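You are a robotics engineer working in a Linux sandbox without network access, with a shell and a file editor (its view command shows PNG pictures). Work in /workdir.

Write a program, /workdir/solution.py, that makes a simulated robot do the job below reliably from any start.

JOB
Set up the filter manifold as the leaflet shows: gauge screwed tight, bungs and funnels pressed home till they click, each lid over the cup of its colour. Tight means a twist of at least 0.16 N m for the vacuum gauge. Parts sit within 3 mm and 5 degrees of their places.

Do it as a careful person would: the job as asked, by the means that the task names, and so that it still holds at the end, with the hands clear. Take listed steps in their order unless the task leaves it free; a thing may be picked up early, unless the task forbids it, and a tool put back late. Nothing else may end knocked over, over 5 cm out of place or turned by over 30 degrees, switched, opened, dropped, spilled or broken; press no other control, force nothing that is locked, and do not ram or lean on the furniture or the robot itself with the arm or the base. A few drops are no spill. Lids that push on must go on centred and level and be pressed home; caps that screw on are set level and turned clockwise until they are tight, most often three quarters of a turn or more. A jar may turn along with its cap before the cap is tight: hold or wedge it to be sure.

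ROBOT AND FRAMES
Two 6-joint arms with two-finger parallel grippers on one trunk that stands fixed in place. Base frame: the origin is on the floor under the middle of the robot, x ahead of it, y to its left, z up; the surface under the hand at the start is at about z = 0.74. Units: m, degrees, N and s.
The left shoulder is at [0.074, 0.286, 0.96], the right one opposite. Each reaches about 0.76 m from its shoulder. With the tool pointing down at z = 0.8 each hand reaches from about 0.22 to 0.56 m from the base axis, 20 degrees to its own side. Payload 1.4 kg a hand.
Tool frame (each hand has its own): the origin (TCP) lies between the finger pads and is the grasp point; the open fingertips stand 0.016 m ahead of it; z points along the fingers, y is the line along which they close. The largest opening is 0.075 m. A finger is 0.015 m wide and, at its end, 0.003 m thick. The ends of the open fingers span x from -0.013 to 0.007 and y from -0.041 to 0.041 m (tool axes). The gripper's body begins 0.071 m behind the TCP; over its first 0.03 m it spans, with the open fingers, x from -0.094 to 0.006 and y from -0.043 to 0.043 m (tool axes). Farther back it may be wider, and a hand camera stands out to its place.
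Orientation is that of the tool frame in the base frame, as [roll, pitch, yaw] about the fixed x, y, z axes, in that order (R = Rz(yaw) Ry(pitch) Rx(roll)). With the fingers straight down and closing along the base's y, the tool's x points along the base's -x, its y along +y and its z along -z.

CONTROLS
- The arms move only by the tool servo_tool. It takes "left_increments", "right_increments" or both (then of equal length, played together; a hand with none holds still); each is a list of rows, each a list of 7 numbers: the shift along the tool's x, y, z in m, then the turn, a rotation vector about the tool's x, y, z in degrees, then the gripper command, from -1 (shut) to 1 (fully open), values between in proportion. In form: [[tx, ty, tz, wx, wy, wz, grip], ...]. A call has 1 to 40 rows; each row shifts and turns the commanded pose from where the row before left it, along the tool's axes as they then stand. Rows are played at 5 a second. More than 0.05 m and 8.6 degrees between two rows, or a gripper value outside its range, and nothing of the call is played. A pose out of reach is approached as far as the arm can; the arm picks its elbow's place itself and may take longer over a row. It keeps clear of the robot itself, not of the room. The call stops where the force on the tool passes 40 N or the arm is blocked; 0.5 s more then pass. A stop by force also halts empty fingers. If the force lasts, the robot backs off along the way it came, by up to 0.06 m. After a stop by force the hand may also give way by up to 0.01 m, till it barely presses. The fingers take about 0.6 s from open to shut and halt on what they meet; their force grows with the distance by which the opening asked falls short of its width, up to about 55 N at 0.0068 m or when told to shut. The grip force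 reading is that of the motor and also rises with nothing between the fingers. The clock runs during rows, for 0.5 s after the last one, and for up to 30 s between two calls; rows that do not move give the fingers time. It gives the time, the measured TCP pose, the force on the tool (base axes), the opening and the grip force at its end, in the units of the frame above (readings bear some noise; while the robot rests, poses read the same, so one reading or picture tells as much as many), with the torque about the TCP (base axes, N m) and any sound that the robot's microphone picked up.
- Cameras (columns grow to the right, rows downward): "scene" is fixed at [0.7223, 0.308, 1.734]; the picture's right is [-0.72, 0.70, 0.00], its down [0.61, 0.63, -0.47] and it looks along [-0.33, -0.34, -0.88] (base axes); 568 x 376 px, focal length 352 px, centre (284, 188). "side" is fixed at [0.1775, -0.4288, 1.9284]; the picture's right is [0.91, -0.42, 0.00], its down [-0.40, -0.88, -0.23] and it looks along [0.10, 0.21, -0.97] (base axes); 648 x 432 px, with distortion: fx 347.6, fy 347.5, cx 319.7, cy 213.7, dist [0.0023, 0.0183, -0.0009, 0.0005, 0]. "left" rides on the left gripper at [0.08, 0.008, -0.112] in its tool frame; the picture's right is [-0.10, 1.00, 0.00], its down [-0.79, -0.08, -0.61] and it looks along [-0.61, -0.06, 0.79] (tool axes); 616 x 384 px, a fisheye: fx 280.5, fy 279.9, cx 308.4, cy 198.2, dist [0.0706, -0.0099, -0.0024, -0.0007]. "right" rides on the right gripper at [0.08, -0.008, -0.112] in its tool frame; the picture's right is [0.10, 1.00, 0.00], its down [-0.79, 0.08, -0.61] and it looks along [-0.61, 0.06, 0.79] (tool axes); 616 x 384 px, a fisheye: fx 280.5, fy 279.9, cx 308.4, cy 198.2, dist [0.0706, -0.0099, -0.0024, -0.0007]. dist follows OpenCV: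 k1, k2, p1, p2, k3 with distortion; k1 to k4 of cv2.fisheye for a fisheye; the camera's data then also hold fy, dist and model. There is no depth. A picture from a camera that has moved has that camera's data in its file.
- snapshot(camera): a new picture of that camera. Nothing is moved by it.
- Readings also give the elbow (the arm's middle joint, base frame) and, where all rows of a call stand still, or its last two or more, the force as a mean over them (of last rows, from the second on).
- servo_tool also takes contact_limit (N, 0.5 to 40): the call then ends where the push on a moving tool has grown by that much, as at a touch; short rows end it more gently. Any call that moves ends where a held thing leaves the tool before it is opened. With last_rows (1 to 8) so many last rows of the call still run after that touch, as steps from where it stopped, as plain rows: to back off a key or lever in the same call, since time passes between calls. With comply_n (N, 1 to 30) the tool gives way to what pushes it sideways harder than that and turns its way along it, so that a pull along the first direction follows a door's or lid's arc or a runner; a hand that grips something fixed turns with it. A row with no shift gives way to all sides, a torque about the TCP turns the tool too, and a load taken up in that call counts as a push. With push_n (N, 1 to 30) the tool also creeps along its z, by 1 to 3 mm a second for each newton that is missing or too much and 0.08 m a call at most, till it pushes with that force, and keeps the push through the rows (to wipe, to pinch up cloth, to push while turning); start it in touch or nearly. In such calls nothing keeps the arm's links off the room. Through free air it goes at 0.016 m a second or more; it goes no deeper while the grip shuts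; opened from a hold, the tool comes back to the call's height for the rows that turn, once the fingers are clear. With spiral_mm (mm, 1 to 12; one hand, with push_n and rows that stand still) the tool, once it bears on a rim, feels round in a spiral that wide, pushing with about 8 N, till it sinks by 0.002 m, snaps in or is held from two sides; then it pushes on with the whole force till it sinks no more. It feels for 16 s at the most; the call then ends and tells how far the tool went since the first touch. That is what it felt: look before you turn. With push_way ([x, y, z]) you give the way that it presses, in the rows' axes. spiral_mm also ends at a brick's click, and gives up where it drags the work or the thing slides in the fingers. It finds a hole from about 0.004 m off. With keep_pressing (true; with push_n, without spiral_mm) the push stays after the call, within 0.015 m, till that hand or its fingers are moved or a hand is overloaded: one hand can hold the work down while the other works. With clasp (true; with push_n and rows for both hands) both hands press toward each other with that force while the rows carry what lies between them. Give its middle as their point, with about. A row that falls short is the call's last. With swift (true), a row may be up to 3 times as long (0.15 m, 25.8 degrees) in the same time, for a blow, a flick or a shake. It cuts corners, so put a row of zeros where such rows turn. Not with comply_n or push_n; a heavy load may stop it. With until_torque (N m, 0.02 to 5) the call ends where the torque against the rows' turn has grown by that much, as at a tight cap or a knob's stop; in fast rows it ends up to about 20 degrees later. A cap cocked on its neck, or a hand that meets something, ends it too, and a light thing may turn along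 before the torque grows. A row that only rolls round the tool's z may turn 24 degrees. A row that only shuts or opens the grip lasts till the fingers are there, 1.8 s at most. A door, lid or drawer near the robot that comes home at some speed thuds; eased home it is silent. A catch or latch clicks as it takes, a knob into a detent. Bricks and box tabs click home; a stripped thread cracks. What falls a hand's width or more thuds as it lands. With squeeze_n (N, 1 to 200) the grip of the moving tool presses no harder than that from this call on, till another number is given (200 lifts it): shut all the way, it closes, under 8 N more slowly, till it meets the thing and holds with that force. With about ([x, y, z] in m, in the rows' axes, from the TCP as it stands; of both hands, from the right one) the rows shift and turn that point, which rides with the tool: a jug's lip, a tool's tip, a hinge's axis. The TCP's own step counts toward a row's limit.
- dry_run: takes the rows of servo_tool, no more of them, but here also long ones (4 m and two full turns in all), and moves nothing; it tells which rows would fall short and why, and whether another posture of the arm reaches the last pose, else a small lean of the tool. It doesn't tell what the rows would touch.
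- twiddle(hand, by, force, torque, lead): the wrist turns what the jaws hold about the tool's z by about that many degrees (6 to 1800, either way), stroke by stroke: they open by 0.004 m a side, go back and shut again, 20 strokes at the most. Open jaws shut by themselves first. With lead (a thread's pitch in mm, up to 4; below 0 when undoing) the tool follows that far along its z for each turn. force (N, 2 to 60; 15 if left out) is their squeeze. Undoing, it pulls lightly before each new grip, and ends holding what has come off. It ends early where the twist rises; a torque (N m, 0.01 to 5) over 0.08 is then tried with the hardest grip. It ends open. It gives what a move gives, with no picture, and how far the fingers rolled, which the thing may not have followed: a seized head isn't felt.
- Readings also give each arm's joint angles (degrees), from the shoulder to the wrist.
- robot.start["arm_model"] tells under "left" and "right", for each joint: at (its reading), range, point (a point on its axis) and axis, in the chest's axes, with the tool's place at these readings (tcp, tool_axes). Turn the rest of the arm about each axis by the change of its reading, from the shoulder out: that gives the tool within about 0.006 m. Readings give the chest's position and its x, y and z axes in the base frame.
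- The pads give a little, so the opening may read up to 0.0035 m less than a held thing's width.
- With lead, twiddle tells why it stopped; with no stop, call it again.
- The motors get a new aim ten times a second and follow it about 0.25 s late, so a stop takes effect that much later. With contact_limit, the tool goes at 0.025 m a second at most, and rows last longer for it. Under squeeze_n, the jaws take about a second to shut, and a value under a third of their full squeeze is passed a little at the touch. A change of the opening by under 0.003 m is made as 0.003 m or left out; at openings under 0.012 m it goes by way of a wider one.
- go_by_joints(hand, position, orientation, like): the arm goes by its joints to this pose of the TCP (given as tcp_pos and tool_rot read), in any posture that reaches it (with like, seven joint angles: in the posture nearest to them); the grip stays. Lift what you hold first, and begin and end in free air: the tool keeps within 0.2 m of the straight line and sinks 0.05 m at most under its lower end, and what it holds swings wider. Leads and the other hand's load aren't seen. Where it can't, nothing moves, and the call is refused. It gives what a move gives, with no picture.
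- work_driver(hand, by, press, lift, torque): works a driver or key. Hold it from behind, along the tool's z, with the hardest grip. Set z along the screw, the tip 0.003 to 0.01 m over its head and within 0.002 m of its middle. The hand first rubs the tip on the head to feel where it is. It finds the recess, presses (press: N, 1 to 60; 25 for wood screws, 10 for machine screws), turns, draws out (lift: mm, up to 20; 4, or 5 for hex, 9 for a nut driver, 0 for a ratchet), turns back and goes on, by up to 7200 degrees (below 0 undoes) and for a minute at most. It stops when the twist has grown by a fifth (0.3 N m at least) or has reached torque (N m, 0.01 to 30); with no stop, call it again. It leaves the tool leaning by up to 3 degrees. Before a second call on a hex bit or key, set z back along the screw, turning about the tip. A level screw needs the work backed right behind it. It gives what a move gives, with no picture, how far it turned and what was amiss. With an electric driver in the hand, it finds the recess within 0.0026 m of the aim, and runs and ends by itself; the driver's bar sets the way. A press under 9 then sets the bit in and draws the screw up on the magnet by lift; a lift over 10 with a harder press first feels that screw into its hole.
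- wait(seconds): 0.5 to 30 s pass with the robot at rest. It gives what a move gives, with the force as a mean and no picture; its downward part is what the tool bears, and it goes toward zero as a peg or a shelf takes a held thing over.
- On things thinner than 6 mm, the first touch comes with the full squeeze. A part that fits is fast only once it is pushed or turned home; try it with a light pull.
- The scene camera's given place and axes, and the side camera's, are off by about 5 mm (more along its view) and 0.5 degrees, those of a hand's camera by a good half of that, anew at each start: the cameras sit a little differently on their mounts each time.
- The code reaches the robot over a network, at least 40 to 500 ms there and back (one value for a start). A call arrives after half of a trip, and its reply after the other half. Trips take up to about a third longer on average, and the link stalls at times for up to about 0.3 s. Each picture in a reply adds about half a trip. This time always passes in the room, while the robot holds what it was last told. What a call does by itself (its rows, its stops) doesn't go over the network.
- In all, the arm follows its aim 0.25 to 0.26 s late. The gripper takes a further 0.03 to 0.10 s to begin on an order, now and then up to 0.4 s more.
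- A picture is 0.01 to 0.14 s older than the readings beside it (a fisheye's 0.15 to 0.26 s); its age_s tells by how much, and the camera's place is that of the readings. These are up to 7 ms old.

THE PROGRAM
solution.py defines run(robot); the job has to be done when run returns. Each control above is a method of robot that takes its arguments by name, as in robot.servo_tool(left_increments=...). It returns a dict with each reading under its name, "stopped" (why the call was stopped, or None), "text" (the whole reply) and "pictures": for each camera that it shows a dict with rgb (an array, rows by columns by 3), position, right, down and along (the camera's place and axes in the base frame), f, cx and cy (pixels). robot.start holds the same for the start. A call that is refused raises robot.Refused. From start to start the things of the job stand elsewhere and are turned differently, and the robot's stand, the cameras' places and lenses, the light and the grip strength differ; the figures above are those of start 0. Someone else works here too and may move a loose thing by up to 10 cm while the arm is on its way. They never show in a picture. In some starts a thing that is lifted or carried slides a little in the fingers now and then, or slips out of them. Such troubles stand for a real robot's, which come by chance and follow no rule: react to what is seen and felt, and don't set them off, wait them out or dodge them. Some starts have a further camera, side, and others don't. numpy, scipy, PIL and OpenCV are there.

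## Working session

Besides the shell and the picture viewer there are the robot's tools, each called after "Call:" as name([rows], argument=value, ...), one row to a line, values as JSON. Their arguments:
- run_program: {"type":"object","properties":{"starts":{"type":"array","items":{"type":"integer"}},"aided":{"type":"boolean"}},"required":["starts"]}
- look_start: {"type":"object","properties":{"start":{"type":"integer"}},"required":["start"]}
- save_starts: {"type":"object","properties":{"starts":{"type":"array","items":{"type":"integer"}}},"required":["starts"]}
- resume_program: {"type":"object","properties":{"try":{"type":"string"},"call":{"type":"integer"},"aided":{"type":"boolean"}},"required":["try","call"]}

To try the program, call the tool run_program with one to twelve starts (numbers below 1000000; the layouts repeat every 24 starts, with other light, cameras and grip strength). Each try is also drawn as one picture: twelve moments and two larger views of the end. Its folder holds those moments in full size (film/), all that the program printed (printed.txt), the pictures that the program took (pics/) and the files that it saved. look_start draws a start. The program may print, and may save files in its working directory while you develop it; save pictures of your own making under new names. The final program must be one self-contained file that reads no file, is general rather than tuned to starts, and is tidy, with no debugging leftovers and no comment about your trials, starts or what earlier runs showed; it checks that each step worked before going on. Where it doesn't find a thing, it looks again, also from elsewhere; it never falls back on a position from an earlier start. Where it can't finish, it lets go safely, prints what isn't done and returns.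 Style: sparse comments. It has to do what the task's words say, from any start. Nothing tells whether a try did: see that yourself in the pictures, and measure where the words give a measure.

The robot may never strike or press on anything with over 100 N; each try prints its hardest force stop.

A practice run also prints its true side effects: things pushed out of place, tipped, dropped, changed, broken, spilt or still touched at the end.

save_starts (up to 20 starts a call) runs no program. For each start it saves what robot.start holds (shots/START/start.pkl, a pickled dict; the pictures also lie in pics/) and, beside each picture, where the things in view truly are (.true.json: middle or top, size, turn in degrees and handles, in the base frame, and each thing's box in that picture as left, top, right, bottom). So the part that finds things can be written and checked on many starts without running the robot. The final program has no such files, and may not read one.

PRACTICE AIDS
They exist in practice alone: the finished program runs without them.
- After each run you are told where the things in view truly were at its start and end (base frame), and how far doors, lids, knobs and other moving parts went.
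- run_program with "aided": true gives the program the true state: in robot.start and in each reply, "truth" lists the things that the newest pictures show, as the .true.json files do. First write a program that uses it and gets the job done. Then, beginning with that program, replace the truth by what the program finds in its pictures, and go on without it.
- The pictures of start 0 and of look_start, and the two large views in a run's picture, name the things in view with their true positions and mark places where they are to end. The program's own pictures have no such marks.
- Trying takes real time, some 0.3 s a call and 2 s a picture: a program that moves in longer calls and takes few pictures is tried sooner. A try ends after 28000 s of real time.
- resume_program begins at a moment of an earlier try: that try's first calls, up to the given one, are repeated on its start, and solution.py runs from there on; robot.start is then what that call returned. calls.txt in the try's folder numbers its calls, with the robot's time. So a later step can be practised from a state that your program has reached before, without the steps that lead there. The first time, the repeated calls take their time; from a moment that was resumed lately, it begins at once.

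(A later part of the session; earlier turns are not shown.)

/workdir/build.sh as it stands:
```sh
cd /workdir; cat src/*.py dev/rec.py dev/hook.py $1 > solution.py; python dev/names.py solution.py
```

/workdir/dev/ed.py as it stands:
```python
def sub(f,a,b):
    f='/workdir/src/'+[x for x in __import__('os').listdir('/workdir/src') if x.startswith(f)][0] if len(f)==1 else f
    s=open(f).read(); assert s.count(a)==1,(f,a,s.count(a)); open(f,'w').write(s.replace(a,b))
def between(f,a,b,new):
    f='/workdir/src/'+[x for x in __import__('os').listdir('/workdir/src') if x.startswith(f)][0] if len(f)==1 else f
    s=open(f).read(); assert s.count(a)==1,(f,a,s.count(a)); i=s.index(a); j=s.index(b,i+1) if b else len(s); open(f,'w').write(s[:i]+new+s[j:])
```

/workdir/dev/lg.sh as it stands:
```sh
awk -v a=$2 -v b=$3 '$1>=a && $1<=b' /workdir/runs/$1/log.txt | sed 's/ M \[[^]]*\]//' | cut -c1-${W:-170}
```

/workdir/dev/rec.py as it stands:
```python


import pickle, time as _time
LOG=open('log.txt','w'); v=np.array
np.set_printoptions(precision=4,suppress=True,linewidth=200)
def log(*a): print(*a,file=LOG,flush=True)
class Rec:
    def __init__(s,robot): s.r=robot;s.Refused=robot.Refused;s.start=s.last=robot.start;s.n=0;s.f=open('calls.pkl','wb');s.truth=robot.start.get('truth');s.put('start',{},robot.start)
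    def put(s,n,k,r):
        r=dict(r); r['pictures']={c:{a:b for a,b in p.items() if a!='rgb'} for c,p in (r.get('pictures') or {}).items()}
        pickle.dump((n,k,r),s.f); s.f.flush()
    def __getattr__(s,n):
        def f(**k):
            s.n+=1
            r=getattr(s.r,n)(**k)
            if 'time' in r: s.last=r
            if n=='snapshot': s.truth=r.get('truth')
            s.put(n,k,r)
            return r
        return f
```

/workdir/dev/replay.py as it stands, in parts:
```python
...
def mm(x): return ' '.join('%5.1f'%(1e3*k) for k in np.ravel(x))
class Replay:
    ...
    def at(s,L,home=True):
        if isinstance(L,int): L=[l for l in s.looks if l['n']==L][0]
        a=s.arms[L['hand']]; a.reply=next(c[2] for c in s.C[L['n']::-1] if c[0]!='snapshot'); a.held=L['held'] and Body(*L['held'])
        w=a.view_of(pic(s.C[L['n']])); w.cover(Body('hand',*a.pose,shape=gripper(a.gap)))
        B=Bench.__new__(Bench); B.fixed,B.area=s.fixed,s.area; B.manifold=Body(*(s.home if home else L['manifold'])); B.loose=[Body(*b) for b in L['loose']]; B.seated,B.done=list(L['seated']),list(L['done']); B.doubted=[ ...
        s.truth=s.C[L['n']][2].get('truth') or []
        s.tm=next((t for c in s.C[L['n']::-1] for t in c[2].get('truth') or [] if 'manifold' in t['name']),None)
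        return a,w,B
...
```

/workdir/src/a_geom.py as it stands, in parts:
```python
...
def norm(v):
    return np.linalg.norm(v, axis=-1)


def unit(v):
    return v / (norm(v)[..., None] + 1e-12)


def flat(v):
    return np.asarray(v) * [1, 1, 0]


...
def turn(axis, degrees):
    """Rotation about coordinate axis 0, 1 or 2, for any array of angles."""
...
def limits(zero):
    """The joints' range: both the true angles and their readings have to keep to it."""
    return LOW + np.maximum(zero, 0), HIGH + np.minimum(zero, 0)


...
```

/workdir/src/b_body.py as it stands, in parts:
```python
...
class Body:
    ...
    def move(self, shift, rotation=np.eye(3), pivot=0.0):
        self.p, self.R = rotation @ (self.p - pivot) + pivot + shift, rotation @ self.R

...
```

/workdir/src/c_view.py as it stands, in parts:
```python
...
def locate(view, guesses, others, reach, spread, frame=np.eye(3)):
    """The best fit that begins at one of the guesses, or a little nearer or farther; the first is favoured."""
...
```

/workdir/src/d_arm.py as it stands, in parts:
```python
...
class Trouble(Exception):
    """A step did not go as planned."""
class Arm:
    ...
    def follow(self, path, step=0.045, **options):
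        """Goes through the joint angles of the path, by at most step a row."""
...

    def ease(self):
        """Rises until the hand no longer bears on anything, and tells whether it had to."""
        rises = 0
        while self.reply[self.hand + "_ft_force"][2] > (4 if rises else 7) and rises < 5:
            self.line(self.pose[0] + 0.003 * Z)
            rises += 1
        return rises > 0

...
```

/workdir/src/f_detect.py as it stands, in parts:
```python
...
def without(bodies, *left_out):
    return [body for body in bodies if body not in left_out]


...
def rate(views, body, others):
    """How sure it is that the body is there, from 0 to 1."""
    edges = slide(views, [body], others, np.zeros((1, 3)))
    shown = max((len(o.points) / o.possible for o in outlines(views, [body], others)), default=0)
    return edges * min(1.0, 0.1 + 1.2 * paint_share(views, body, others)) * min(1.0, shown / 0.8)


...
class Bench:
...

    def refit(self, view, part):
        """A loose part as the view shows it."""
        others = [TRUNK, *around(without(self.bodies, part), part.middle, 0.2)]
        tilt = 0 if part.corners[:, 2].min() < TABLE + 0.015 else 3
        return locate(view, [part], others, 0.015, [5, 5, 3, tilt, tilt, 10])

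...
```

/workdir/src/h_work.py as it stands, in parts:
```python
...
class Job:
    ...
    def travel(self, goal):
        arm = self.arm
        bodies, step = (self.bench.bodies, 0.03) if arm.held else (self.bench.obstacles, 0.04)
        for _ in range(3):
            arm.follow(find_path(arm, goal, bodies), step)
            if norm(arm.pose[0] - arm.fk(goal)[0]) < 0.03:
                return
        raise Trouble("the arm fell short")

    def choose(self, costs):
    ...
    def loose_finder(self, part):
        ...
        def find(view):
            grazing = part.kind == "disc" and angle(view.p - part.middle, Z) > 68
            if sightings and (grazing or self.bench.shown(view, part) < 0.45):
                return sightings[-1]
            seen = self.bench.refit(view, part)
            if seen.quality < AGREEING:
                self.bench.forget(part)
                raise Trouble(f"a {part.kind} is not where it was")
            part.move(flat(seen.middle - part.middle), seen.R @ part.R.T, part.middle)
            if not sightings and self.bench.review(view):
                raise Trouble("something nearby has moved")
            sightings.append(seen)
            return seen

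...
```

Call:
resume_program(try="045_start179", call=417)

```text
start 179: the program ran to its end; ended at 597 s after 6 calls; force stops 1, the hardest at 344 N; side effects: fm disc2 is still touched; picture: runs/046_start179/film.png
truly, at the start (base frame, m): vacuum manifold middle [0.456, -0.331, 0.78], turned -87.0 degrees; filter support middle [0.292, -0.572, 0.768], turned 140.0 degrees; porous disc middle [0.278, -0.65, 0.745], turned -93.0 degrees; red funnel lid middle [0.284, -0.257, 0.754], turned 168.0 degrees; filter support middle [0.388, -0.609, 0.768], turned 19.0 degrees; porous disc middle [0.271, -0.356, 0.745], turned -62.0 degrees; green funnel lid middle [0.558, 0.018, 0.754], turned 119.0 degrees; filter support middle [0.395, -0.702, 0.768], turned -163.0 degrees; porous disc middle [0.567, -0.526, 0.745], turned 53.0 degrees; blue funnel lid middle [0.432, 0.05, 0.754], turned -93.0 degrees; rubber bung middle [0.323, -0.083, 0.754], turned 143.0 degrees; filter funnel middle [0.419, -0.066, 0.768], turned -86.0 degrees; rubber bung middle [0.257, -0.001, 0.754], turned 30.0 degrees; filter funnel middle [0.697, 0.015, 0.768], turned 179.0 degrees; rubber bung middle [0.244, 0.068, 0.754], turned -119.0 degrees; filter funnel middle [0.343, 0.089, 0.768], turned 92.0 degrees
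truly, at the end (base frame, m): vacuum manifold middle [0.455, -0.331, 0.78], turned -88.0 degrees; filter support middle [0.457, -0.381, 0.836], turned 176.0 degrees; porous disc middle [0.278, -0.65, 0.745], turned -93.0 degrees; red funnel lid middle [0.284, -0.257, 0.754], turned 168.0 degrees; filter support middle [0.453, -0.291, 0.836], turned 96.0 degrees; porous disc middle [0.271, -0.356, 0.745], turned -62.0 degrees; green funnel lid middle [0.558, 0.018, 0.754], turned 119.0 degrees; filter support middle [0.449, -0.201, 0.836], turned -103.0 degrees; porous disc middle [0.442, -0.282, 0.886], turned 1.0 degrees; blue funnel lid middle [0.432, 0.05, 0.754], turned -93.0 degrees; rubber bung middle [0.457, -0.381, 0.818], turned 93.0 degrees; filter funnel middle [0.419, -0.066, 0.768], turned -86.0 degrees; rubber bung middle [0.449, -0.201, 0.818], turned -33.0 degrees; filter funnel middle [0.697, 0.015, 0.768], turned 179.0 degrees; rubber bung middle [0.453, -0.291, 0.818], turned 168.0 degrees; filter funnel middle [0.343, 0.089, 0.768], turned 92.0 degrees
0.5 [  9.6  44.4  63.9  89.3  97.6 -35. ] [9.6, 44.5, 0.0, 63.8, 89.1, 97.6, -35.0] []
1 [  9.6  44.4  63.9  89.1  97.6 -35.1] [9.6, 44.5, 0.0, 63.8, 89.1, 97.6, -35.0] ['row 1 (row 1: joint 4 at its end (1 is at the shoulder); short by 0.004 m and 1.0 degrees)']
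1.5 [  9.6  44.4  63.9  89.1  97.6 -35.1] [9.6, 44.5, 0.0, 63.8, 89.1, 97.6, -35.0] ['row 1 (row 1: joint 4 at its end (1 is at the shoulder); short by 0.006 m and 2.0 degrees)']
2 [  9.6  44.4  63.9  89.1  97.6 -35.1] [9.6, 44.5, 0.0, 63.8, 89.1, 97.6, -35.0] ['row 1 (row 1: joint 4 at its end (1 is at the shoulder); short by 0.008 m and 2.0 degrees)']
3 [  9.6  44.4  63.9  89.1  97.6 -35.1] [9.5, 46.0, 0.0, 61.7, 88.1, 97.6, -34.8] []
4 [  9.5  45.9  61.7  88.1  97.6 -34.8] [9.5, 47.0, 0.0, 59.8, 85.5, 97.5, -34.7] []
[]
```

```bash
cd /workdir/dev; export OMP_NUM_THREADS=1 OPENBLAS_NUM_THREADS=1
python - <<'E'
from ed import *
sub('d','''    def ease(self):
''','''    def leave_stops(self):
        """A joint that has been pushed past its range moves again only for a step that ends well inside it."""
        low, high = limits(self.zero)
        self.follow([np.clip(self.joints, low + 4, high - 4)])

    def ease(self):
''')
sub('h','''                return
        raise Trouble("the arm fell short")''','''                return
            arm.leave_stops()
        raise Trouble("the arm fell short")''')
E
cd ..; sh build.sh; cd dev; W=170 sh lg.sh 045_start174 418 445 | cut -c1-170;  W=170 sh lg.sh 045_start176 517 535 | cut -c1-170; grep -h REACH ../runs/045_start1{68,76}/log.txt ../runs/042_start164/log.txt | cut -c1-170
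```

```text
undefined: []
attrs? ['suppress']
unused: []
long: []
422 751   settle 5 left -1.6 -0.3 -2.7
423 751   refit funnel 0.4 1.3 6.2 q 0.43
427 755   refit funnel 11.1 -13.4 7.6 q 0.44
427 755 TROUBLE a funnel has moved p 676.0 176.4 772.8 F [0.7, 0.5, -2.0] gap 69.9 
427 755   withdraw p 676.0 176.4 772.8 F [0.7, 0.5, -2.0] gap 69.9 
429 758 CARRY left  funnel at 683.9 167.7 767.7 tilt 90 pitch 38 roll -41 cost 0.5 ->  funnel at 352.0 68.0 767.7 tilt 90 pitch 36 roll -90 cost 0.5 grip (55.5, 30, 0, 0,
431 763   refit funnel -12.9 9.1 4.1 q 0.60
433 765   refit funnel -3.4 2.1 3.5 q 0.52
433 765 TROUBLE a funnel has moved p 670.2 165.4 797.3 F [7.2, -1.2, -1.1] gap 69.9 
433 765   withdraw p 670.2 165.4 797.3 F [7.2, -1.2, -1.1] gap 69.9 
435 769 CARRY left  funnel at 667.6 178.9 767.7 tilt 90 pitch 38 roll -43 cost 0.4 ->  funnel at 292.0 44.0 767.7 tilt 90 pitch 36 roll -11 cost 0.3 grip (55.5, 45, 0, 0,
437 773   refit funnel -0.6 -2.1 3.1 q 0.76
439 775   refit funnel 2.6 2.5 2.5 q 0.61
441 777   refit funnel 1.6 -0.5 1.7 q 0.43
442 780   shut p 682.5 161.1 771.0 F [-2.4, 0.4, 0.5] gap 53.6 
518 923 CARRY left green lid at 708.0 180.7 754.0 tilt 0 pitch 42 roll -1 cost 0.3 -> ('lid', 1) pitch 42 roll 0 cost 0.3 grip (17.5, 13, 8, 0, 0) cpu 58
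521 930   refit lid 7.0 15.7 1.9 q 0.22
521 930 TROUBLE a lid is not where it was p 701.4 177.8 841.8 F [6.8, -1.8, -1.2] gap 32.6 
521 930   withdraw p 701.4 177.8 841.8 F [6.8, -1.8, -1.2] gap 32.6 
523 934 SEARCH {('lid', 'green'): 1}
527 939  found green lid at 709.6 182.3 754.0 tilt 0 {}
527 939 CARRY left green lid at 709.6 182.3 754.0 tilt 0 pitch 42 roll -1 cost 0.3 -> ('lid', 1) pitch 42 roll 0 cost 0.3 grip (17.5, 13, 8, 0, 0) cpu 58
529 942   refit lid -0.3 12.8 4.3 q 0.69
531 944   refit lid -0.0 -3.1 3.3 q 0.76
35 42   REACH as the arm can: row 5 (row 5: the arm can't take that pose from this posture; short by 0.03 m and 3.0 degrees) [-21.  60.  20.  75.  90.  -0.]
37 54   REACH s the arm can: row 1 (row 1: the arm can't take that pose from this posture; short by 0.007 m and 4.0 degrees) [-24.  60.  20.  75.  90.  -3.]
473 703   REACH  as the arm can: row 1 (row 1: the arm can't take that pose from this posture; short by 0.0 m and 3.0 degrees) [  2.  -3. 155. -38.  91.  -0.]
```

```bash
cd /workdir/dev; cat replay.py | cut -c1-260; head -12 cmp_sight.py | cut -c1-200
```

```text
from lib import *
cv2.setNumThreads(1)
def mm(x): return ' '.join('%5.1f'%(1e3*k) for k in np.ravel(x))
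class Replay:
    def __init__(s,run):
        s.run=run; s.C=calls(run); d=f'/workdir/runs/{run}/'; s.looks=[]; f=open(d+'looks.pkl','rb')
        while True:
            try: s.looks.append(pickle.load(f))
            except EOFError: break
        it=iter([c for c in s.C if c[0]=='snapshot'])
        rb=type('R',(),dict(start=s.C[0][2],snapshot=lambda s,camera:{'pictures':{camera:pic(next(it))}}))()
        s.arms={h:Arm(rb,h) for h in SIDE}
        for a,k in zip(s.arms.values(),pickle.load(open(d+'cal.pkl','rb'))): a.errors,a.mount,a.white=k
        F,s.area=pickle.load(open(d+'fixed.pkl','rb')); s.fixed=[]
        for kind,p,R,sh in F: S=Shape.__new__(Shape); S.__dict__=sh; s.fixed.append(Body(kind,p,R,shape=S))
        s.home=s.looks[0]['manifold'] if s.looks else None
    def at(s,L,home=True):
        if isinstance(L,int): L=[l for l in s.looks if l['n']==L][0]
        a=s.arms[L['hand']]; a.reply=next(c[2] for c in s.C[L['n']::-1] if c[0]!='snapshot'); a.held=L['held'] and Body(*L['held'])
        w=a.view_of(pic(s.C[L['n']])); w.cover(Body('hand',*a.pose,shape=gripper(a.gap)))
        B=Bench.__new__(Bench); B.fixed,B.area=s.fixed,s.area; B.manifold=Body(*(s.home if home else L['manifold'])); B.loose=[Body(*b) for b in L['loose']]; B.seated,B.done=list(L['seated']),list(L['done']); B.doubted=[]; B.astray=False
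        s.truth=s.C[L['n']][2].get('truth') or []
        s.tm=next((t for c in s.C[L['n']::-1] for t in c[2].get('truth') or [] if 'manifold' in t['name']),None)
        return a,w,B
    def tr(s,kind,p):
        t=min((t for t in s.truth if kind_of(t)==kind),key=lambda t:norm(t['centre']-p),default=None)
        return t if t and norm(t['centre']-p)<.05 else None
    def true_slot(s,B,place):
        M=B.manifold; return s.tm['centre']+turn(2,s.tm['yaw'])@((B.slot(*place).middle-M.middle)@M.R)
from replay import *
import lib
ns=dict(vars(lib)); exec(open('/tmp/f_old.py').read(),ns); old=ns['Bench'].sight
for s in sys.argv[1:]:
    R=Replay('041_start'+s); n=0
    for L in R.looks:
        if L['by']!='insert' or not L['task'][3]: continue
        a,w,B=R.at(L,False); r=[]; M=B.manifold
        for f in (old,Bench.sight):
            B.manifold=M; p0=B.slot(*L['task'][3]).p
            try: x=f(B,w,L['task'][3],[a.load]); r.append((x.p-p0,x.quality))
            except Exception as e: r.append((np.zeros(3),0))
```

```bash
cd /workdir/dev; export OMP_NUM_THREADS=1 OPENBLAS_NUM_THREADS=1
python - <<'E'
from ed import *
sub('f','def refit(self, view, part):','def refit(self, view, part, reach=0.015):')
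sub('f','return locate(view, [part], others, 0.015, [5, 5, 3, tilt, tilt, 10])','return locate(view, [part], others, reach, [5, 5, 3, tilt, tilt, 10])')
E
cat > wide.py <<'E'
from replay import *
rng=np.random.default_rng(0); S={}
for run in sys.argv[1:]:
    R=Replay(run); done=set()
    for L in R.looks:
        t=L['task']
        if L['by']!='approach' or not t or t[2] is None or t[0] in done: continue
        done.add(t[0]); a,w,B=R.at(L,False); part=min(B.loose,key=lambda b:norm(b.middle-t[2]))
        s=B.refit(w,part); oth=without(B.bodies,part)
        if s.quality<CERTAIN:
            x=B.refit(w,part,.03); print(run,L['n'],part.kind,'%.2f'%s.quality,mm(s.p-part.p),'wide %.2f rate %.2f'%(x.quality,rate([w],x,oth)),mm(x.p-part.p))
        else:
            part.move(flat(s.p-part.p)+.024*turn(2,rng.uniform(0,360))[:,0]); n=B.refit(w,part); x=B.refit(w,part,.03)
            ok=lambda b:norm(np.cross(b.middle-s.middle,unit(s.middle-w.p)))<.004
            S.setdefault(part.kind,[]).append((ok(n),n.quality,ok(x),x.quality))
for k,v in S.items():
    v=np.array(v); g=v[:,2]>0; gn=v[:,0]>0
    print(k,len(v),'narrow ok',gn.sum(),'narrow false accepts',(v[~gn,1]>AGREEING).sum(),(v[~gn,1]>CERTAIN).sum(),'wide ok',g.sum(),'q',np.percentile(v[g,3],[0,10,50]).round(2),'bad q',np.sort(v[~g,3]).round(2)[-4:])
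E
python wide.py 045_start176 045_start170 042_start161 045_start174 045_start168 045_start171 042_start167 042_start162
```

```text
045_start176 326 disc 0.44  -1.4   2.4   0.6 wide 0.69 rate 0.48   0.6   0.4  -2.2
045_start176 521 lid 0.22   7.0  15.7   1.9 wide 0.71 rate 0.49   1.5  19.9   8.0
gauge 8 narrow ok 4 narrow false accepts 3 0 wide ok 8 q [0.81 0.81 0.83] bad q []
bung 25 narrow ok 7 narrow false accepts 0 0 wide ok 24 q [0.81 0.87 0.91] bad q [0.21]
support 27 narrow ok 11 narrow false accepts 8 0 wide ok 27 q [0.58 0.62 0.7 ] bad q []
disc 26 narrow ok 9 narrow false accepts 9 0 wide ok 26 q [0.45 0.53 0.68] bad q []
funnel 32 narrow ok 17 narrow false accepts 10 2 wide ok 31 q [0.46 0.6  0.77] bad q [0.5]
lid 26 narrow ok 12 narrow false accepts 0 0 wide ok 26 q [0.66 0.7  0.77] bad q []
```

```bash
cd /workdir/dev; export OMP_NUM_THREADS=1 OPENBLAS_NUM_THREADS=1
python - <<'E'
from ed import *
sub('h','''            seen = self.bench.refit(view, part)
            if seen.quality < AGREEING:
''','''            seen = self.bench.refit(view, part)
            if not sightings and seen.quality < 0.55:
                farther = self.bench.refit(view, part, 0.03)
                seen = farther if farther.quality > max(seen.quality, CERTAIN) + 0.07 else seen
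            if seen.quality < AGREEING:
''')
E
cd ..; sh build.sh
```

```text
undefined: []
attrs? ['suppress']
unused: []
long: []
```

Call:
run_program(starts=[179,180,181,182,183,184,185,186,187,188,189,190])

```text
start 179: the program ran to its end; ended at 892 s after 613 calls; force stops 0; side effects: none; picture: runs/047_start179/film.png
truly, at the start (base frame, m): vacuum manifold middle [0.456, -0.331, 0.78], turned -87.0 degrees; filter support middle [0.292, -0.572, 0.768], turned 140.0 degrees; porous disc middle [0.278, -0.65, 0.745], turned -93.0 degrees; red funnel lid middle [0.284, -0.257, 0.754], turned 168.0 degrees; filter support middle [0.388, -0.609, 0.768], turned 19.0 degrees; porous disc middle [0.271, -0.356, 0.745], turned -62.0 degrees; green funnel lid middle [0.558, 0.018, 0.754], turned 119.0 degrees; filter support middle [0.395, -0.702, 0.768], turned -163.0 degrees; porous disc middle [0.567, -0.526, 0.745], turned 53.0 degrees; blue funnel lid middle [0.432, 0.05, 0.754], turned -93.0 degrees; rubber bung middle [0.323, -0.083, 0.754], turned 143.0 degrees; filter funnel middle [0.419, -0.066, 0.768], turned -86.0 degrees; rubber bung middle [0.257, -0.001, 0.754], turned 30.0 degrees; filter funnel middle [0.697, 0.015, 0.768], turned 179.0 degrees; rubber bung middle [0.244, 0.068, 0.754], turned -119.0 degrees; filter funnel middle [0.343, 0.089, 0.768], turned 92.0 degrees
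truly, at the end (base frame, m): vacuum manifold middle [0.456, -0.331, 0.78], turned -87.0 degrees; filter support middle [0.458, -0.381, 0.836], turned 176.0 degrees; porous disc middle [0.458, -0.381, 0.864], turned -43.0 degrees; red funnel lid middle [0.449, -0.201, 0.938], turned 84.0 degrees; filter support middle [0.454, -0.291, 0.836], turned 67.0 degrees; porous disc middle [0.454, -0.291, 0.864], turned -3.0 degrees; green funnel lid middle [0.453, -0.291, 0.938], turned 82.0 degrees; filter support middle [0.449, -0.201, 0.836], turned -103.0 degrees; porous disc middle [0.449, -0.201, 0.864], turned 63.0 degrees; blue funnel lid middle [0.458, -0.38, 0.938], turned -92.0 degrees; rubber bung middle [0.458, -0.381, 0.818], turned 93.0 degrees; filter funnel middle [0.458, -0.381, 0.894], turned 167.0 degrees; rubber bung middle [0.449, -0.201, 0.818], turned -31.0 degrees; filter funnel middle [0.454, -0.291, 0.894], turned 148.0 degrees; rubber bung middle [0.454, -0.291, 0.818], turned 167.0 degrees; filter funnel middle [0.449, -0.201, 0.894], turned 108.0 degrees

start 180: the program ran to its end; ended at 584 s after 317 calls; force stops 0; side effects: none; picture: runs/047_start180/film.png
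truly, at the start (base frame, m): vacuum manifold middle [0.54, -0.141, 0.78], turned -90.0 degrees; filter support middle [0.498, -0.478, 0.768], turned -117.0 degrees; porous disc middle [0.407, -0.166, 0.745], turned 113.0 degrees; red funnel lid middle [0.349, -0.018, 0.754], turned 28.0 degrees; filter support middle [0.575, -0.596, 0.768], turned 34.0 degrees; porous disc middle [0.496, -0.576, 0.745], turned -108.0 degrees; green funnel lid middle [0.331, 0.09, 0.754], turned 7.0 degrees; filter support middle [0.792, -0.478, 0.768], turned 92.0 degrees; porous disc middle [0.775, -0.406, 0.745], turned -63.0 degrees; blue funnel lid middle [0.59, 0.155, 0.754], turned 26.0 degrees; rubber bung middle [0.637, -0.138, 0.754], turned -114.0 degrees; filter funnel middle [0.688, 0.17, 0.768], turned 10.0 degrees; rubber bung middle [0.421, 0.083, 0.754], turned 56.0 degrees; filter funnel middle [0.562, 0.274, 0.768], turned -126.0 degrees; rubber bung middle [0.398, 0.174, 0.754], turned -74.0 degrees; filter funnel middle [0.373, 0.249, 0.768], turned -12.0 degrees
truly, at the end (base frame, m): vacuum manifold middle [0.54, -0.141, 0.78], turned -90.0 degrees; filter support middle [0.498, -0.478, 0.768], turned -117.0 degrees; porous disc middle [0.407, -0.166, 0.745], turned 113.0 degrees; red funnel lid middle [0.349, -0.018, 0.754], turned 28.0 degrees; filter support middle [0.54, -0.01, 0.836], turned 107.0 degrees; porous disc middle [0.496, -0.576, 0.745], turned -108.0 degrees; green funnel lid middle [0.331, 0.09, 0.754], turned 7.0 degrees; filter support middle [0.411, 0.074, 0.758], turned 131.0 degrees; porous disc middle [0.775, -0.406, 0.745], turned -63.0 degrees; blue funnel lid middle [0.59, 0.155, 0.754], turned 26.0 degrees; rubber bung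 middle [0.54, -0.01, 0.818], turned -77.0 degrees; filter funnel middle [0.688, 0.17, 0.768], turned 10.0 degrees; rubber bung middle [0.54, -0.1, 0.818], turned 32.0 degrees; filter funnel middle [0.562, 0.274, 0.768], turned -126.0 degrees; rubber bung middle [0.54, -0.19, 0.818], turned -122.0 degrees; filter funnel middle [0.373, 0.249, 0.768], turned -12.0 degrees
failed

start 181: the program ran to its end; ended at 597 s after 367 calls; force stops 0; side effects: none; picture: runs/047_start181/film.png
truly, at the start (base frame, m): vacuum manifold middle [0.438, -0.282, 0.78], turned -87.0 degrees; filter support middle [0.305, -0.773, 0.768], turned -43.0 degrees; porous disc middle [0.564, -0.417, 0.745], turned 44.0 degrees; red funnel lid middle [0.685, 0.068, 0.754], turned 138.0 degrees; filter support middle [0.508, -0.797, 0.768], turned -46.0 degrees; porous disc middle [0.313, -0.426, 0.745], turned -94.0 degrees; green funnel lid middle [0.257, -0.205, 0.754], turned -134.0 degrees; filter support middle [0.367, -0.559, 0.768], turned -71.0 degrees; porous disc middle [0.426, -0.695, 0.745], turned 10.0 degrees; blue funnel lid middle [0.253, 0.056, 0.754], turned 33.0 degrees; rubber bung middle [0.359, 0.087, 0.754], turned -44.0 degrees; filter funnel middle [0.283, -0.053, 0.768], turned -175.0 degrees; rubber bung middle [0.487, 0.101, 0.754], turned -25.0 degrees; filter funnel middle [0.566, -0.042, 0.768], turned -30.0 degrees; rubber bung middle [0.434, -0.027, 0.754], turned 102.0 degrees; filter funnel middle [0.287, 0.166, 0.768], turned 169.0 degrees
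truly, at the end (base frame, m): vacuum manifold middle [0.437, -0.282, 0.78], turned -87.0 degrees; filter support middle [0.439, -0.332, 0.836], turned 17.0 degrees; porous disc middle [0.436, -0.242, 0.864], turned 22.0 degrees; red funnel lid middle [0.685, 0.068, 0.754], turned 138.0 degrees; filter support middle [0.432, -0.152, 0.836], turned 26.0 degrees; porous disc middle [0.313, -0.426, 0.745], turned -94.0 degrees; green funnel lid middle [0.257, -0.205, 0.754], turned -134.0 degrees; filter support middle [0.436, -0.242, 0.836], turned -23.0 degrees; porous disc middle [0.44, -0.332, 0.864], turned 59.0 degrees; blue funnel lid middle [0.253, 0.056, 0.754], turned 33.0 degrees; rubber bung middle [0.44, -0.332, 0.818], turned -93.0 degrees; filter funnel middle [0.283, -0.053, 0.768], turned -175.0 degrees; rubber bung middle [0.432, -0.152, 0.818], turned -50.0 degrees; filter funnel middle [0.566, -0.042, 0.768], turned -30.0 degrees; rubber bung middle [0.436, -0.242, 0.818], turned 78.0 degrees; filter funnel middle [0.287, 0.166, 0.768], turned 169.0 degrees
failed

start 182: the program ran to its end; ended at 415 s after 237 calls; force stops 0; side effects: none; picture: runs/047_start182/film.png
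truly, at the start (base frame, m): vacuum manifold middle [0.441, -0.326, 0.78], turned -7.0 degrees; filter support middle [0.332, -0.476, 0.768], turned -89.0 degrees; porous disc middle [0.332, -0.616, 0.745], turned -122.0 degrees; red funnel lid middle [0.419, -0.05, 0.754], turned -171.0 degrees; filter support middle [0.435, -0.501, 0.768], turned -98.0 degrees; porous disc middle [0.645, -0.572, 0.745], turned -25.0 degrees; green funnel lid middle [0.501, 0.14, 0.754], turned 113.0 degrees; filter support middle [0.344, -0.717, 0.768], turned -23.0 degrees; porous disc middle [0.402, -0.637, 0.745], turned -161.0 degrees; blue funnel lid middle [0.578, -0.002, 0.754], turned 12.0 degrees; rubber bung middle [0.575, -0.117, 0.754], turned -27.0 degrees; filter funnel middle [0.292, -0.121, 0.768], turned -105.0 degrees; rubber bung middle [0.617, 0.082, 0.754], turned -143.0 degrees; filter funnel middle [0.294, 0.051, 0.768], turned -162.0 degrees; rubber bung middle [0.571, -0.197, 0.754], turned -109.0 degrees; filter funnel middle [0.419, -0.182, 0.768], turned 98.0 degrees
truly, at the end (base frame, m): vacuum manifold middle [0.441, -0.326, 0.78], turned -7.0 degrees; filter support middle [0.332, -0.476, 0.768], turned -89.0 degrees; porous disc middle [0.332, -0.616, 0.745], turned -122.0 degrees; red funnel lid middle [0.419, -0.05, 0.754], turned -171.0 degrees; filter support middle [0.435, -0.501, 0.768], turned -98.0 degrees; porous disc middle [0.645, -0.572, 0.745], turned -25.0 degrees; green funnel lid middle [0.501, 0.14, 0.754], turned 113.0 degrees; filter support middle [0.289, -0.716, 0.759], turned -36.0 degrees; porous disc middle [0.402, -0.637, 0.745], turned -161.0 degrees; blue funnel lid middle [0.578, -0.002, 0.754], turned 12.0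 degrees; rubber bung middle [0.49, -0.332, 0.818], turned -160.0 degrees; filter funnel middle [0.292, -0.121, 0.768], turned -105.0 degrees; rubber bung middle [0.401, -0.321, 0.818], turned -180.0 degrees; filter funnel middle [0.294, 0.051, 0.768], turned -162.0 degrees; rubber bung middle [0.311, -0.311, 0.818], turned -62.0 degrees; filter funnel middle [0.419, -0.182, 0.768], turned 98.0 degrees
failed

start 183: the program ran to its end; ended at 620 s after 346 calls; force stops 0; side effects: none; picture: runs/047_start183/film.png
truly, at the start (base frame, m): vacuum manifold middle [0.502, -0.333, 0.78], turned -90.0 degrees; filter support middle [0.601, -0.587, 0.768], turned -109.0 degrees; porous disc middle [0.421, -0.593, 0.745], turned -21.0 degrees; red funnel lid middle [0.686, -0.056, 0.754], turned 125.0 degrees; filter support middle [0.333, -0.833, 0.768], turned 12.0 degrees; porous disc middle [0.302, -0.541, 0.745], turned -78.0 degrees; green funnel lid middle [0.344, -0.365, 0.754], turned -106.0 degrees; filter support middle [0.433, -0.863, 0.768], turned 116.0 degrees; porous disc middle [0.399, -0.695, 0.745], turned -62.0 degrees; blue funnel lid middle [0.627, -0.181, 0.754], turned 118.0 degrees; rubber bung middle [0.366, -0.202, 0.754], turned 15.0 degrees; filter funnel middle [0.414, -0.073, 0.768], turned -21.0 degrees; rubber bung middle [0.521, 0.003, 0.754], turned 172.0 degrees; filter funnel middle [0.463, 0.129, 0.768], turned 5.0 degrees; rubber bung middle [0.29, -0.013, 0.754], turned -144.0 degrees; filter funnel middle [0.314, 0.101, 0.768], turned -94.0 degrees
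truly, at the end (base frame, m): vacuum manifold middle [0.502, -0.333, 0.78], turned -90.0 degrees; filter support middle [0.502, -0.382, 0.836], turned -96.0 degrees; porous disc middle [0.421, -0.593, 0.745], turned -21.0 degrees; red funnel lid middle [0.686, -0.056, 0.754], turned 125.0 degrees; filter support middle [0.503, -0.293, 0.836], turned 72.0 degrees; porous disc middle [0.302, -0.541, 0.745], turned -78.0 degrees; green funnel lid middle [0.344, -0.365, 0.754], turned -106.0 degrees; filter support middle [0.502, -0.203, 0.836], turned -173.0 degrees; porous disc middle [0.502, -0.382, 0.864], turned -24.0 degrees; blue funnel lid middle [0.627, -0.181, 0.754], turned 118.0 degrees; rubber bung middle [0.502, -0.383, 0.818], turned -8.0 degrees; filter funnel middle [0.414, -0.073, 0.768], turned -21.0 degrees; rubber bung middle [0.502, -0.203, 0.818], turned 147.0 degrees; filter funnel middle [0.463, 0.129, 0.768], turned 5.0 degrees; rubber bung middle [0.502, -0.293, 0.818], turned 167.0 degrees; filter funnel middle [0.314, 0.101, 0.768], turned -94.0 degrees
failed

start 184: the program ran to its end; ended at 985 s after 599 calls; force stops 0; side effects: none; picture: runs/047_start184/film.png
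truly, at the start (base frame, m): vacuum manifold middle [0.459, -0.245, 0.78], turned -90.0 degrees; filter support middle [0.314, -0.351, 0.768], turned -35.0 degrees; porous disc middle [0.579, -0.412, 0.745], turned -137.0 degrees; red funnel lid middle [0.248, -0.138, 0.754], turned 115.0 degrees; filter support middle [0.409, -0.742, 0.768], turned 143.0 degrees; porous disc middle [0.598, -0.209, 0.745], turned -46.0 degrees; green funnel lid middle [0.564, 0.01, 0.754], turned 122.0 degrees; filter support middle [0.615, -0.574, 0.768], turned 52.0 degrees; porous disc middle [0.367, -0.445, 0.745], turned 0.0 degrees; blue funnel lid middle [0.467, 0.11, 0.754], turned -114.0 degrees; rubber bung middle [0.354, 0.058, 0.754], turned 107.0 degrees; filter funnel middle [0.436, 0.001, 0.768], turned 66.0 degrees; rubber bung middle [0.584, 0.128, 0.754], turned 40.0 degrees; filter funnel middle [0.256, 0.056, 0.768], turned -164.0 degrees; rubber bung middle [0.264, 0.157, 0.754], turned 159.0 degrees; filter funnel middle [0.494, 0.212, 0.768], turned -116.0 degrees
truly, at the end (base frame, m): vacuum manifold middle [0.458, -0.245, 0.78], turned -91.0 degrees; filter support middle [0.458, -0.295, 0.836], turned -23.0 degrees; porous disc middle [0.46, -0.114, 0.864], turned -126.0 degrees; red funnel lid middle [0.459, -0.114, 0.938], turned 89.0 degrees; filter support middle [0.458, -0.204, 0.836], turned -158.0 degrees; porous disc middle [0.459, -0.204, 0.864], turned 60.0 degrees; green funnel lid middle [0.458, -0.204, 0.938], turned 120.0 degrees; filter support middle [0.46, -0.114, 0.836], turned 99.0 degrees; porous disc middle [0.458, -0.295, 0.864], turned 24.0 degrees; blue funnel lid middle [0.458, -0.295, 0.938], turned -163.0 degrees;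 rubber bung middle [0.458, -0.294, 0.818], turned 59.0 degrees; filter funnel middle [0.458, -0.204, 0.894], turned -77.0 degrees; rubber bung middle [0.46, -0.114, 0.818], turned 3.0 degrees; filter funnel middle [0.46, -0.114, 0.894], turned -157.0 degrees; rubber bung middle [0.459, -0.204, 0.818], turned 87.0 degrees; filter funnel middle [0.458, -0.295, 0.894], turned 121.0 degrees

start 185: the program ran to its end; ended at 930 s after 548 calls; force stops 0; side effects: none; picture: runs/047_start185/film.png
truly, at the start (base frame, m): vacuum manifold middle [0.469, -0.118, 0.78], turned -90.0 degrees; filter support middle [0.469, -0.54, 0.768], turned 81.0 degrees; porous disc middle [0.716, -0.479, 0.745], turned 119.0 degrees; red funnel lid middle [0.404, 0.21, 0.754], turned -89.0 degrees; filter support middle [0.58, -0.093, 0.768], turned 41.0 degrees; porous disc middle [0.362, -0.505, 0.745], turned 123.0 degrees; green funnel lid middle [0.351, -0.078, 0.754], turned 40.0 degrees; filter support middle [0.45, -0.406, 0.768], turned -121.0 degrees; porous disc middle [0.721, -0.347, 0.745], turned 26.0 degrees; blue funnel lid middle [0.672, 0.276, 0.754], turned 19.0 degrees; rubber bung middle [0.389, 0.125, 0.754], turned 146.0 degrees; filter funnel middle [0.581, 0.058, 0.768], turned -77.0 degrees; rubber bung middle [0.328, 0.2, 0.754], turned -74.0 degrees; filter funnel middle [0.571, 0.173, 0.768], turned 66.0 degrees; rubber bung middle [0.309, 0.288, 0.754], turned -158.0 degrees; filter funnel middle [0.521, 0.296, 0.768], turned -142.0 degrees
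truly, at the end (base frame, m): vacuum manifold middle [0.469, -0.118, 0.78], turned -90.0 degrees; filter support middle [0.469, -0.168, 0.836], turned 141.0 degrees; porous disc middle [0.47, -0.077, 0.864], turned 161.0 degrees; red funnel lid middle [0.404, 0.21, 0.754], turned -89.0 degrees; filter support middle [0.469, 0.012, 0.836], turned 52.0 degrees; green funnel lid middle [0.351, -0.078, 0.754], turned 40.0 degrees; filter support middle [0.47, -0.078, 0.836], turned -85.0 degrees; porous disc middle [0.469, 0.012, 0.864], turned 76.0 degrees; blue funnel lid middle [0.672, 0.276, 0.754], turned 19.0 degrees; rubber bung middle [0.469, 0.012, 0.818], turned 135.0 degrees; filter funnel middle [0.469, 0.012, 0.894], turned 71.0 degrees; rubber bung middle [0.469, -0.078, 0.818], turned -111.0 degrees; filter funnel middle [0.469, -0.168, 0.894], turned 132.0 degrees; rubber bung middle [0.469, -0.168, 0.818], turned 145.0 degrees; filter funnel middle [0.454, 0.309, 0.768], turned -62.0 degrees; vacuum gauge middle [0.469, -0.243, 0.816], turned 36.0 degrees
failed

start 186: the program ran to its end; ended at 1331 s after 730 calls; force stops 0; side effects: none; picture: runs/047_start186/film.png
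truly, at the start (base frame, m): vacuum manifold middle [0.496, -0.193, 0.78], turned -91.0 degrees; filter support middle [0.732, -0.614, 0.768], turned -27.0 degrees; porous disc middle [0.435, -0.432, 0.745], turned 152.0 degrees; red funnel lid middle [0.425, 0.163, 0.754], turned -110.0 degrees; filter support middle [0.64, -0.702, 0.768], turned -136.0 degrees; porous disc middle [0.319, -0.253, 0.745], turned 16.0 degrees; green funnel lid middle [0.353, -0.111, 0.754], turned -143.0 degrees; filter support middle [0.455, -0.52, 0.768], turned 91.0 degrees; porous disc middle [0.645, -0.595, 0.745], turned -130.0 degrees; blue funnel lid middle [0.632, 0.144, 0.754], turned -68.0 degrees; rubber bung middle [0.59, -0.171, 0.754], turned -172.0 degrees; filter funnel middle [0.355, 0.023, 0.768], turned 153.0 degrees; rubber bung middle [0.277, -0.191, 0.754], turned -7.0 degrees; filter funnel middle [0.451, 0.038, 0.768], turned -75.0 degrees; rubber bung middle [0.54, 0.155, 0.754], turned -146.0 degrees; filter funnel middle [0.693, 0.25, 0.768], turned -46.0 degrees
truly, at the end (base frame, m): vacuum manifold middle [0.496, -0.193, 0.78], turned -91.0 degrees; filter support middle [0.497, -0.153, 0.836], turned 16.0 degrees; porous disc middle [0.495, -0.242, 0.864], turned -173.0 degrees; red funnel lid middle [0.498, -0.063, 0.938], turned -135.0 degrees; filter support middle [0.498, -0.062, 0.836], turned -75.0 degrees; porous disc middle [0.497, -0.153, 0.864], turned -7.0 degrees; green funnel lid middle [0.496, -0.153, 0.938], turned -155.0 degrees; filter support middle [0.495, -0.243, 0.836], turned 125.0 degrees; porous disc middle [0.498, -0.063, 0.864], turned -90.0 degrees; blue funnel lid middle [0.495, -0.242, 0.938], turned -128.0 degrees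; rubber bung middle [0.498, -0.063, 0.818], turned -163.0 degrees; filter funnel middle [0.495, -0.243, 0.894], turned 163.0 degrees; rubber bung middle [0.496, -0.153, 0.818], turned -43.0 degrees; filter funnel middle [0.497, -0.153, 0.894], turned -36.0 degrees; rubber bung middle [0.495, -0.242, 0.818], turned -150.0 degrees; filter funnel middle [0.498, -0.062, 0.894], turned -157.0 degrees

start 187: the program ran to its end; ended at 1055 s after 616 calls; force stops 0; side effects: none; picture: runs/047_start187/film.png
truly, at the start (base frame, m): vacuum manifold middle [0.449, -0.242, 0.78], turned -35.0 degrees; filter support middle [0.443, -0.466, 0.768], turned 79.0 degrees; porous disc middle [0.295, -0.435, 0.745], turned 15.0 degrees; red funnel lid middle [0.287, -0.014, 0.754], turned -92.0 degrees; filter support middle [0.607, -0.612, 0.768], turned 145.0 degrees; porous disc middle [0.633, -0.61, 0.745], turned -123.0 degrees; green funnel lid middle [0.514, 0.079, 0.754], turned -178.0 degrees; filter support middle [0.739, -0.511, 0.768], turned 106.0 degrees; porous disc middle [0.514, -0.745, 0.745], turned -110.0 degrees; blue funnel lid middle [0.394, -0.048, 0.754], turned -89.0 degrees; rubber bung middle [0.529, -0.047, 0.754], turned 124.0 degrees; filter funnel middle [0.359, 0.1, 0.768], turned 144.0 degrees; rubber bung middle [0.494, 0.189, 0.754], turned 133.0 degrees; filter funnel middle [0.675, 0.183, 0.768], turned -120.0 degrees; rubber bung middle [0.271, 0.198, 0.754], turned -16.0 degrees; filter funnel middle [0.572, 0.174, 0.777], turned -103.0 degrees
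truly, at the end (base frame, m): vacuum manifold middle [0.449, -0.243, 0.78], turned -35.0 degrees; filter support middle [0.343, -0.168, 0.836], turned 127.0 degrees; porous disc middle [0.49, -0.271, 0.864], turned 51.0 degrees; red funnel lid middle [0.342, -0.168, 0.938], turned -116.0 degrees; filter support middle [0.416, -0.219, 0.836], turned -179.0 degrees; porous disc middle [0.416, -0.219, 0.864], turned -101.0 degrees; green funnel lid middle [0.415, -0.219, 0.938], turned 158.0 degrees; filter support middle [0.49, -0.271, 0.836], turned 165.0 degrees; porous disc middle [0.343, -0.168, 0.864], turned -38.0 degrees; blue funnel lid middle [0.49, -0.272, 0.938], turned -114.0 degrees; rubber bung middle [0.49, -0.271, 0.818], turned 101.0 degrees; filter funnel middle [0.49, -0.271, 0.894], turned -97.0 degrees; rubber bung middle [0.343, -0.168, 0.818], turned 85.0 degrees; filter funnel middle [0.416, -0.219, 0.894], turned -39.0 degrees; rubber bung middle [0.416, -0.219, 0.818], turned -75.0 degrees; filter funnel middle [0.343, -0.168, 0.894], turned -151.0 degrees

start 188: the program ran to its end; ended at 868 s after 566 calls; force stops 0; side effects: none; picture: runs/047_start188/film.png
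truly, at the start (base frame, m): vacuum manifold middle [0.44, -0.241, 0.78], turned -90.0 degrees; filter support middle [0.566, -0.202, 0.768], turned -72.0 degrees; porous disc middle [0.654, -0.589, 0.745], turned -46.0 degrees; red funnel lid middle [0.556, 0.12, 0.754], turned -19.0 degrees; filter support middle [0.3, -0.277, 0.768], turned -31.0 degrees; porous disc middle [0.548, -0.401, 0.745], turned -59.0 degrees; green funnel lid middle [0.247, -0.066, 0.754], turned 103.0 degrees; filter support middle [0.307, -0.603, 0.768], turned -14.0 degrees; porous disc middle [0.667, -0.505, 0.745], turned 8.0 degrees; blue funnel lid middle [0.668, 0.126, 0.754], turned -16.0 degrees; rubber bung middle [0.216, 0.025, 0.754], turned 34.0 degrees; filter funnel middle [0.267, -0.163, 0.768], turned -104.0 degrees; rubber bung middle [0.332, 0.038, 0.754], turned -148.0 degrees; filter funnel middle [0.419, 0.031, 0.768], turned 163.0 degrees; rubber bung middle [0.281, 0.108, 0.754], turned -37.0 degrees; filter funnel middle [0.449, 0.243, 0.768], turned -150.0 degrees
truly, at the end (base frame, m): vacuum manifold middle [0.44, -0.241, 0.78], turned -90.0 degrees; filter support middle [0.44, -0.11, 0.836], turned -60.0 degrees; porous disc middle [0.44, -0.29, 0.864], turned 14.0 degrees; red funnel lid middle [0.44, -0.11, 0.938], turned -43.0 degrees; filter support middle [0.44, -0.2, 0.836], turned -54.0 degrees; porous disc middle [0.44, -0.2, 0.864], turned -10.0 degrees; green funnel lid middle [0.439, -0.201, 0.938], turned 30.0 degrees; filter support middle [0.44, -0.29, 0.836], turned 34.0 degrees; porous disc middle [0.44, -0.11, 0.864], turned 70.0 degrees; blue funnel lid middle [0.439, -0.291, 0.938], turned -76.0 degrees; rubber bung middle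 [0.44, -0.2, 0.818], turned 24.0 degrees; filter funnel middle [0.44, -0.29, 0.894], turned -180.0 degrees; rubber bung middle [0.44, -0.11, 0.818], turned 161.0 degrees; filter funnel middle [0.44, -0.2, 0.894], turned 179.0 degrees; rubber bung middle [0.44, -0.29, 0.818], turned -98.0 degrees; filter funnel middle [0.44, -0.11, 0.894], turned 133.0 degrees

start 189: the program ran to its end; ended at 916 s after 614 calls; force stops 0; side effects: none; picture: runs/047_start189/film.png
truly, at the start (base frame, m): vacuum manifold middle [0.479, -0.242, 0.78], turned -91.0 degrees; filter support middle [0.469, -0.477, 0.768], turned -54.0 degrees; porous disc middle [0.31, -0.37, 0.745], turned -116.0 degrees; red funnel lid middle [0.328, -0.043, 0.754], turned -104.0 degrees; filter support middle [0.595, -0.479, 0.758], turned -119.0 degrees; porous disc middle [0.481, -0.6, 0.745], turned -24.0 degrees; green funnel lid middle [0.584, -0.062, 0.754], turned -179.0 degrees; filter support middle [0.599, -0.726, 0.768], turned -96.0 degrees; porous disc middle [0.306, -0.51, 0.745], turned 152.0 degrees; blue funnel lid middle [0.413, 0.078, 0.754], turned 63.0 degrees; rubber bung middle [0.362, -0.294, 0.754], turned -145.0 degrees; filter funnel middle [0.604, -0.277, 0.768], turned -50.0 degrees; rubber bung middle [0.268, 0.135, 0.754], turned 22.0 degrees; filter funnel middle [0.583, 0.111, 0.768], turned -107.0 degrees; rubber bung middle [0.417, 0.217, 0.754], turned -129.0 degrees; filter funnel middle [0.503, 0.221, 0.768], turned -3.0 degrees
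truly, at the end (base frame, m): vacuum manifold middle [0.479, -0.242, 0.78], turned -91.0 degrees; filter support middle [0.478, -0.292, 0.836], turned -30.0 degrees; porous disc middle [0.481, -0.112, 0.864], turned -71.0 degrees; red funnel lid middle [0.481, -0.113, 0.938], turned -128.0 degrees; filter support middle [0.48, -0.202, 0.836], turned -124.0 degrees; porous disc middle [0.48, -0.202, 0.864], turned 1.0 degrees; green funnel lid middle [0.479, -0.201, 0.938], turned -155.0 degrees; filter support middle [0.481, -0.112, 0.836], turned -37.0 degrees; porous disc middle [0.479, -0.291, 0.864], turned -172.0 degrees; blue funnel lid middle [0.478, -0.291, 0.938], turned 62.0 degrees; rubber bung middle [0.479, -0.202, 0.818], turned -145.0 degrees; filter funnel middle [0.478, -0.292, 0.894], turned -109.0 degrees; rubber bung middle [0.478, -0.292, 0.818], turned -39.0 degrees; filter funnel middle [0.481, -0.112, 0.894], turned 103.0 degrees; rubber bung middle [0.48, -0.112, 0.818], turned -167.0 degrees; filter funnel middle [0.48, -0.202, 0.894], turned -144.0 degrees

start 190: the program ran to its end; ended at 527 s after 302 calls; force stops 0; side effects: none; picture: runs/047_start190/film.png
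truly, at the start (base frame, m): vacuum manifold middle [0.49, -0.291, 0.78], turned -90.0 degrees; filter support middle [0.278, -0.381, 0.768], turned 127.0 degrees; porous disc middle [0.731, -0.606, 0.745], turned 77.0 degrees; red funnel lid middle [0.284, 0.179, 0.754], turned -178.0 degrees; filter support middle [0.597, -0.573, 0.758], turned 87.0 degrees; porous disc middle [0.611, -0.418, 0.745], turned 167.0 degrees; green funnel lid middle [0.436, 0.032, 0.754], turned 14.0 degrees; filter support middle [0.291, -0.473, 0.768], turned 164.0 degrees; porous disc middle [0.35, -0.658, 0.745], turned -27.0 degrees; blue funnel lid middle [0.298, -0.113, 0.754], turned -77.0 degrees; rubber bung middle [0.609, -0.252, 0.754], turned 91.0 degrees; filter funnel middle [0.322, 0.093, 0.768], turned 3.0 degrees; rubber bung middle [0.304, -0.246, 0.754], turned 155.0 degrees; filter funnel middle [0.386, -0.112, 0.768], turned 91.0 degrees; rubber bung middle [0.388, 0.165, 0.754], turned 175.0 degrees; filter funnel middle [0.639, 0.0, 0.768], turned 5.0 degrees
truly, at the end (base frame, m): vacuum manifold middle [0.49, -0.291, 0.78], turned -90.0 degrees; filter support middle [0.49, -0.161, 0.836], turned -160.0 degrees; porous disc middle [0.731, -0.606, 0.745], turned 77.0 degrees; red funnel lid middle [0.284, 0.179, 0.754], turned -178.0 degrees; filter support middle [0.346, 0.0, 0.758], turned 121.0 degrees; porous disc middle [0.611, -0.418, 0.745], turned 167.0 degrees; green funnel lid middle [0.436, 0.032, 0.754], turned 14.0 degrees; filter support middle [0.297, -0.509, 0.759], turned 176.0 degrees; porous disc middle [0.35, -0.658, 0.745], turned -27.0 degrees; blue funnel lid middle [0.298, -0.113, 0.754], turned -77.0 degrees; rubber bung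 middle [0.49, -0.16, 0.818], turned 103.0 degrees; filter funnel middle [0.322, 0.093, 0.768], turned 3.0 degrees; rubber bung middle [0.49, -0.25, 0.818], turned 154.0 degrees; filter funnel middle [0.386, -0.112, 0.768], turned 91.0 degrees; rubber bung middle [0.49, -0.34, 0.818], turned 143.0 degrees; filter funnel middle [0.639, 0.0, 0.768], turned 5.0 degrees
failed
```

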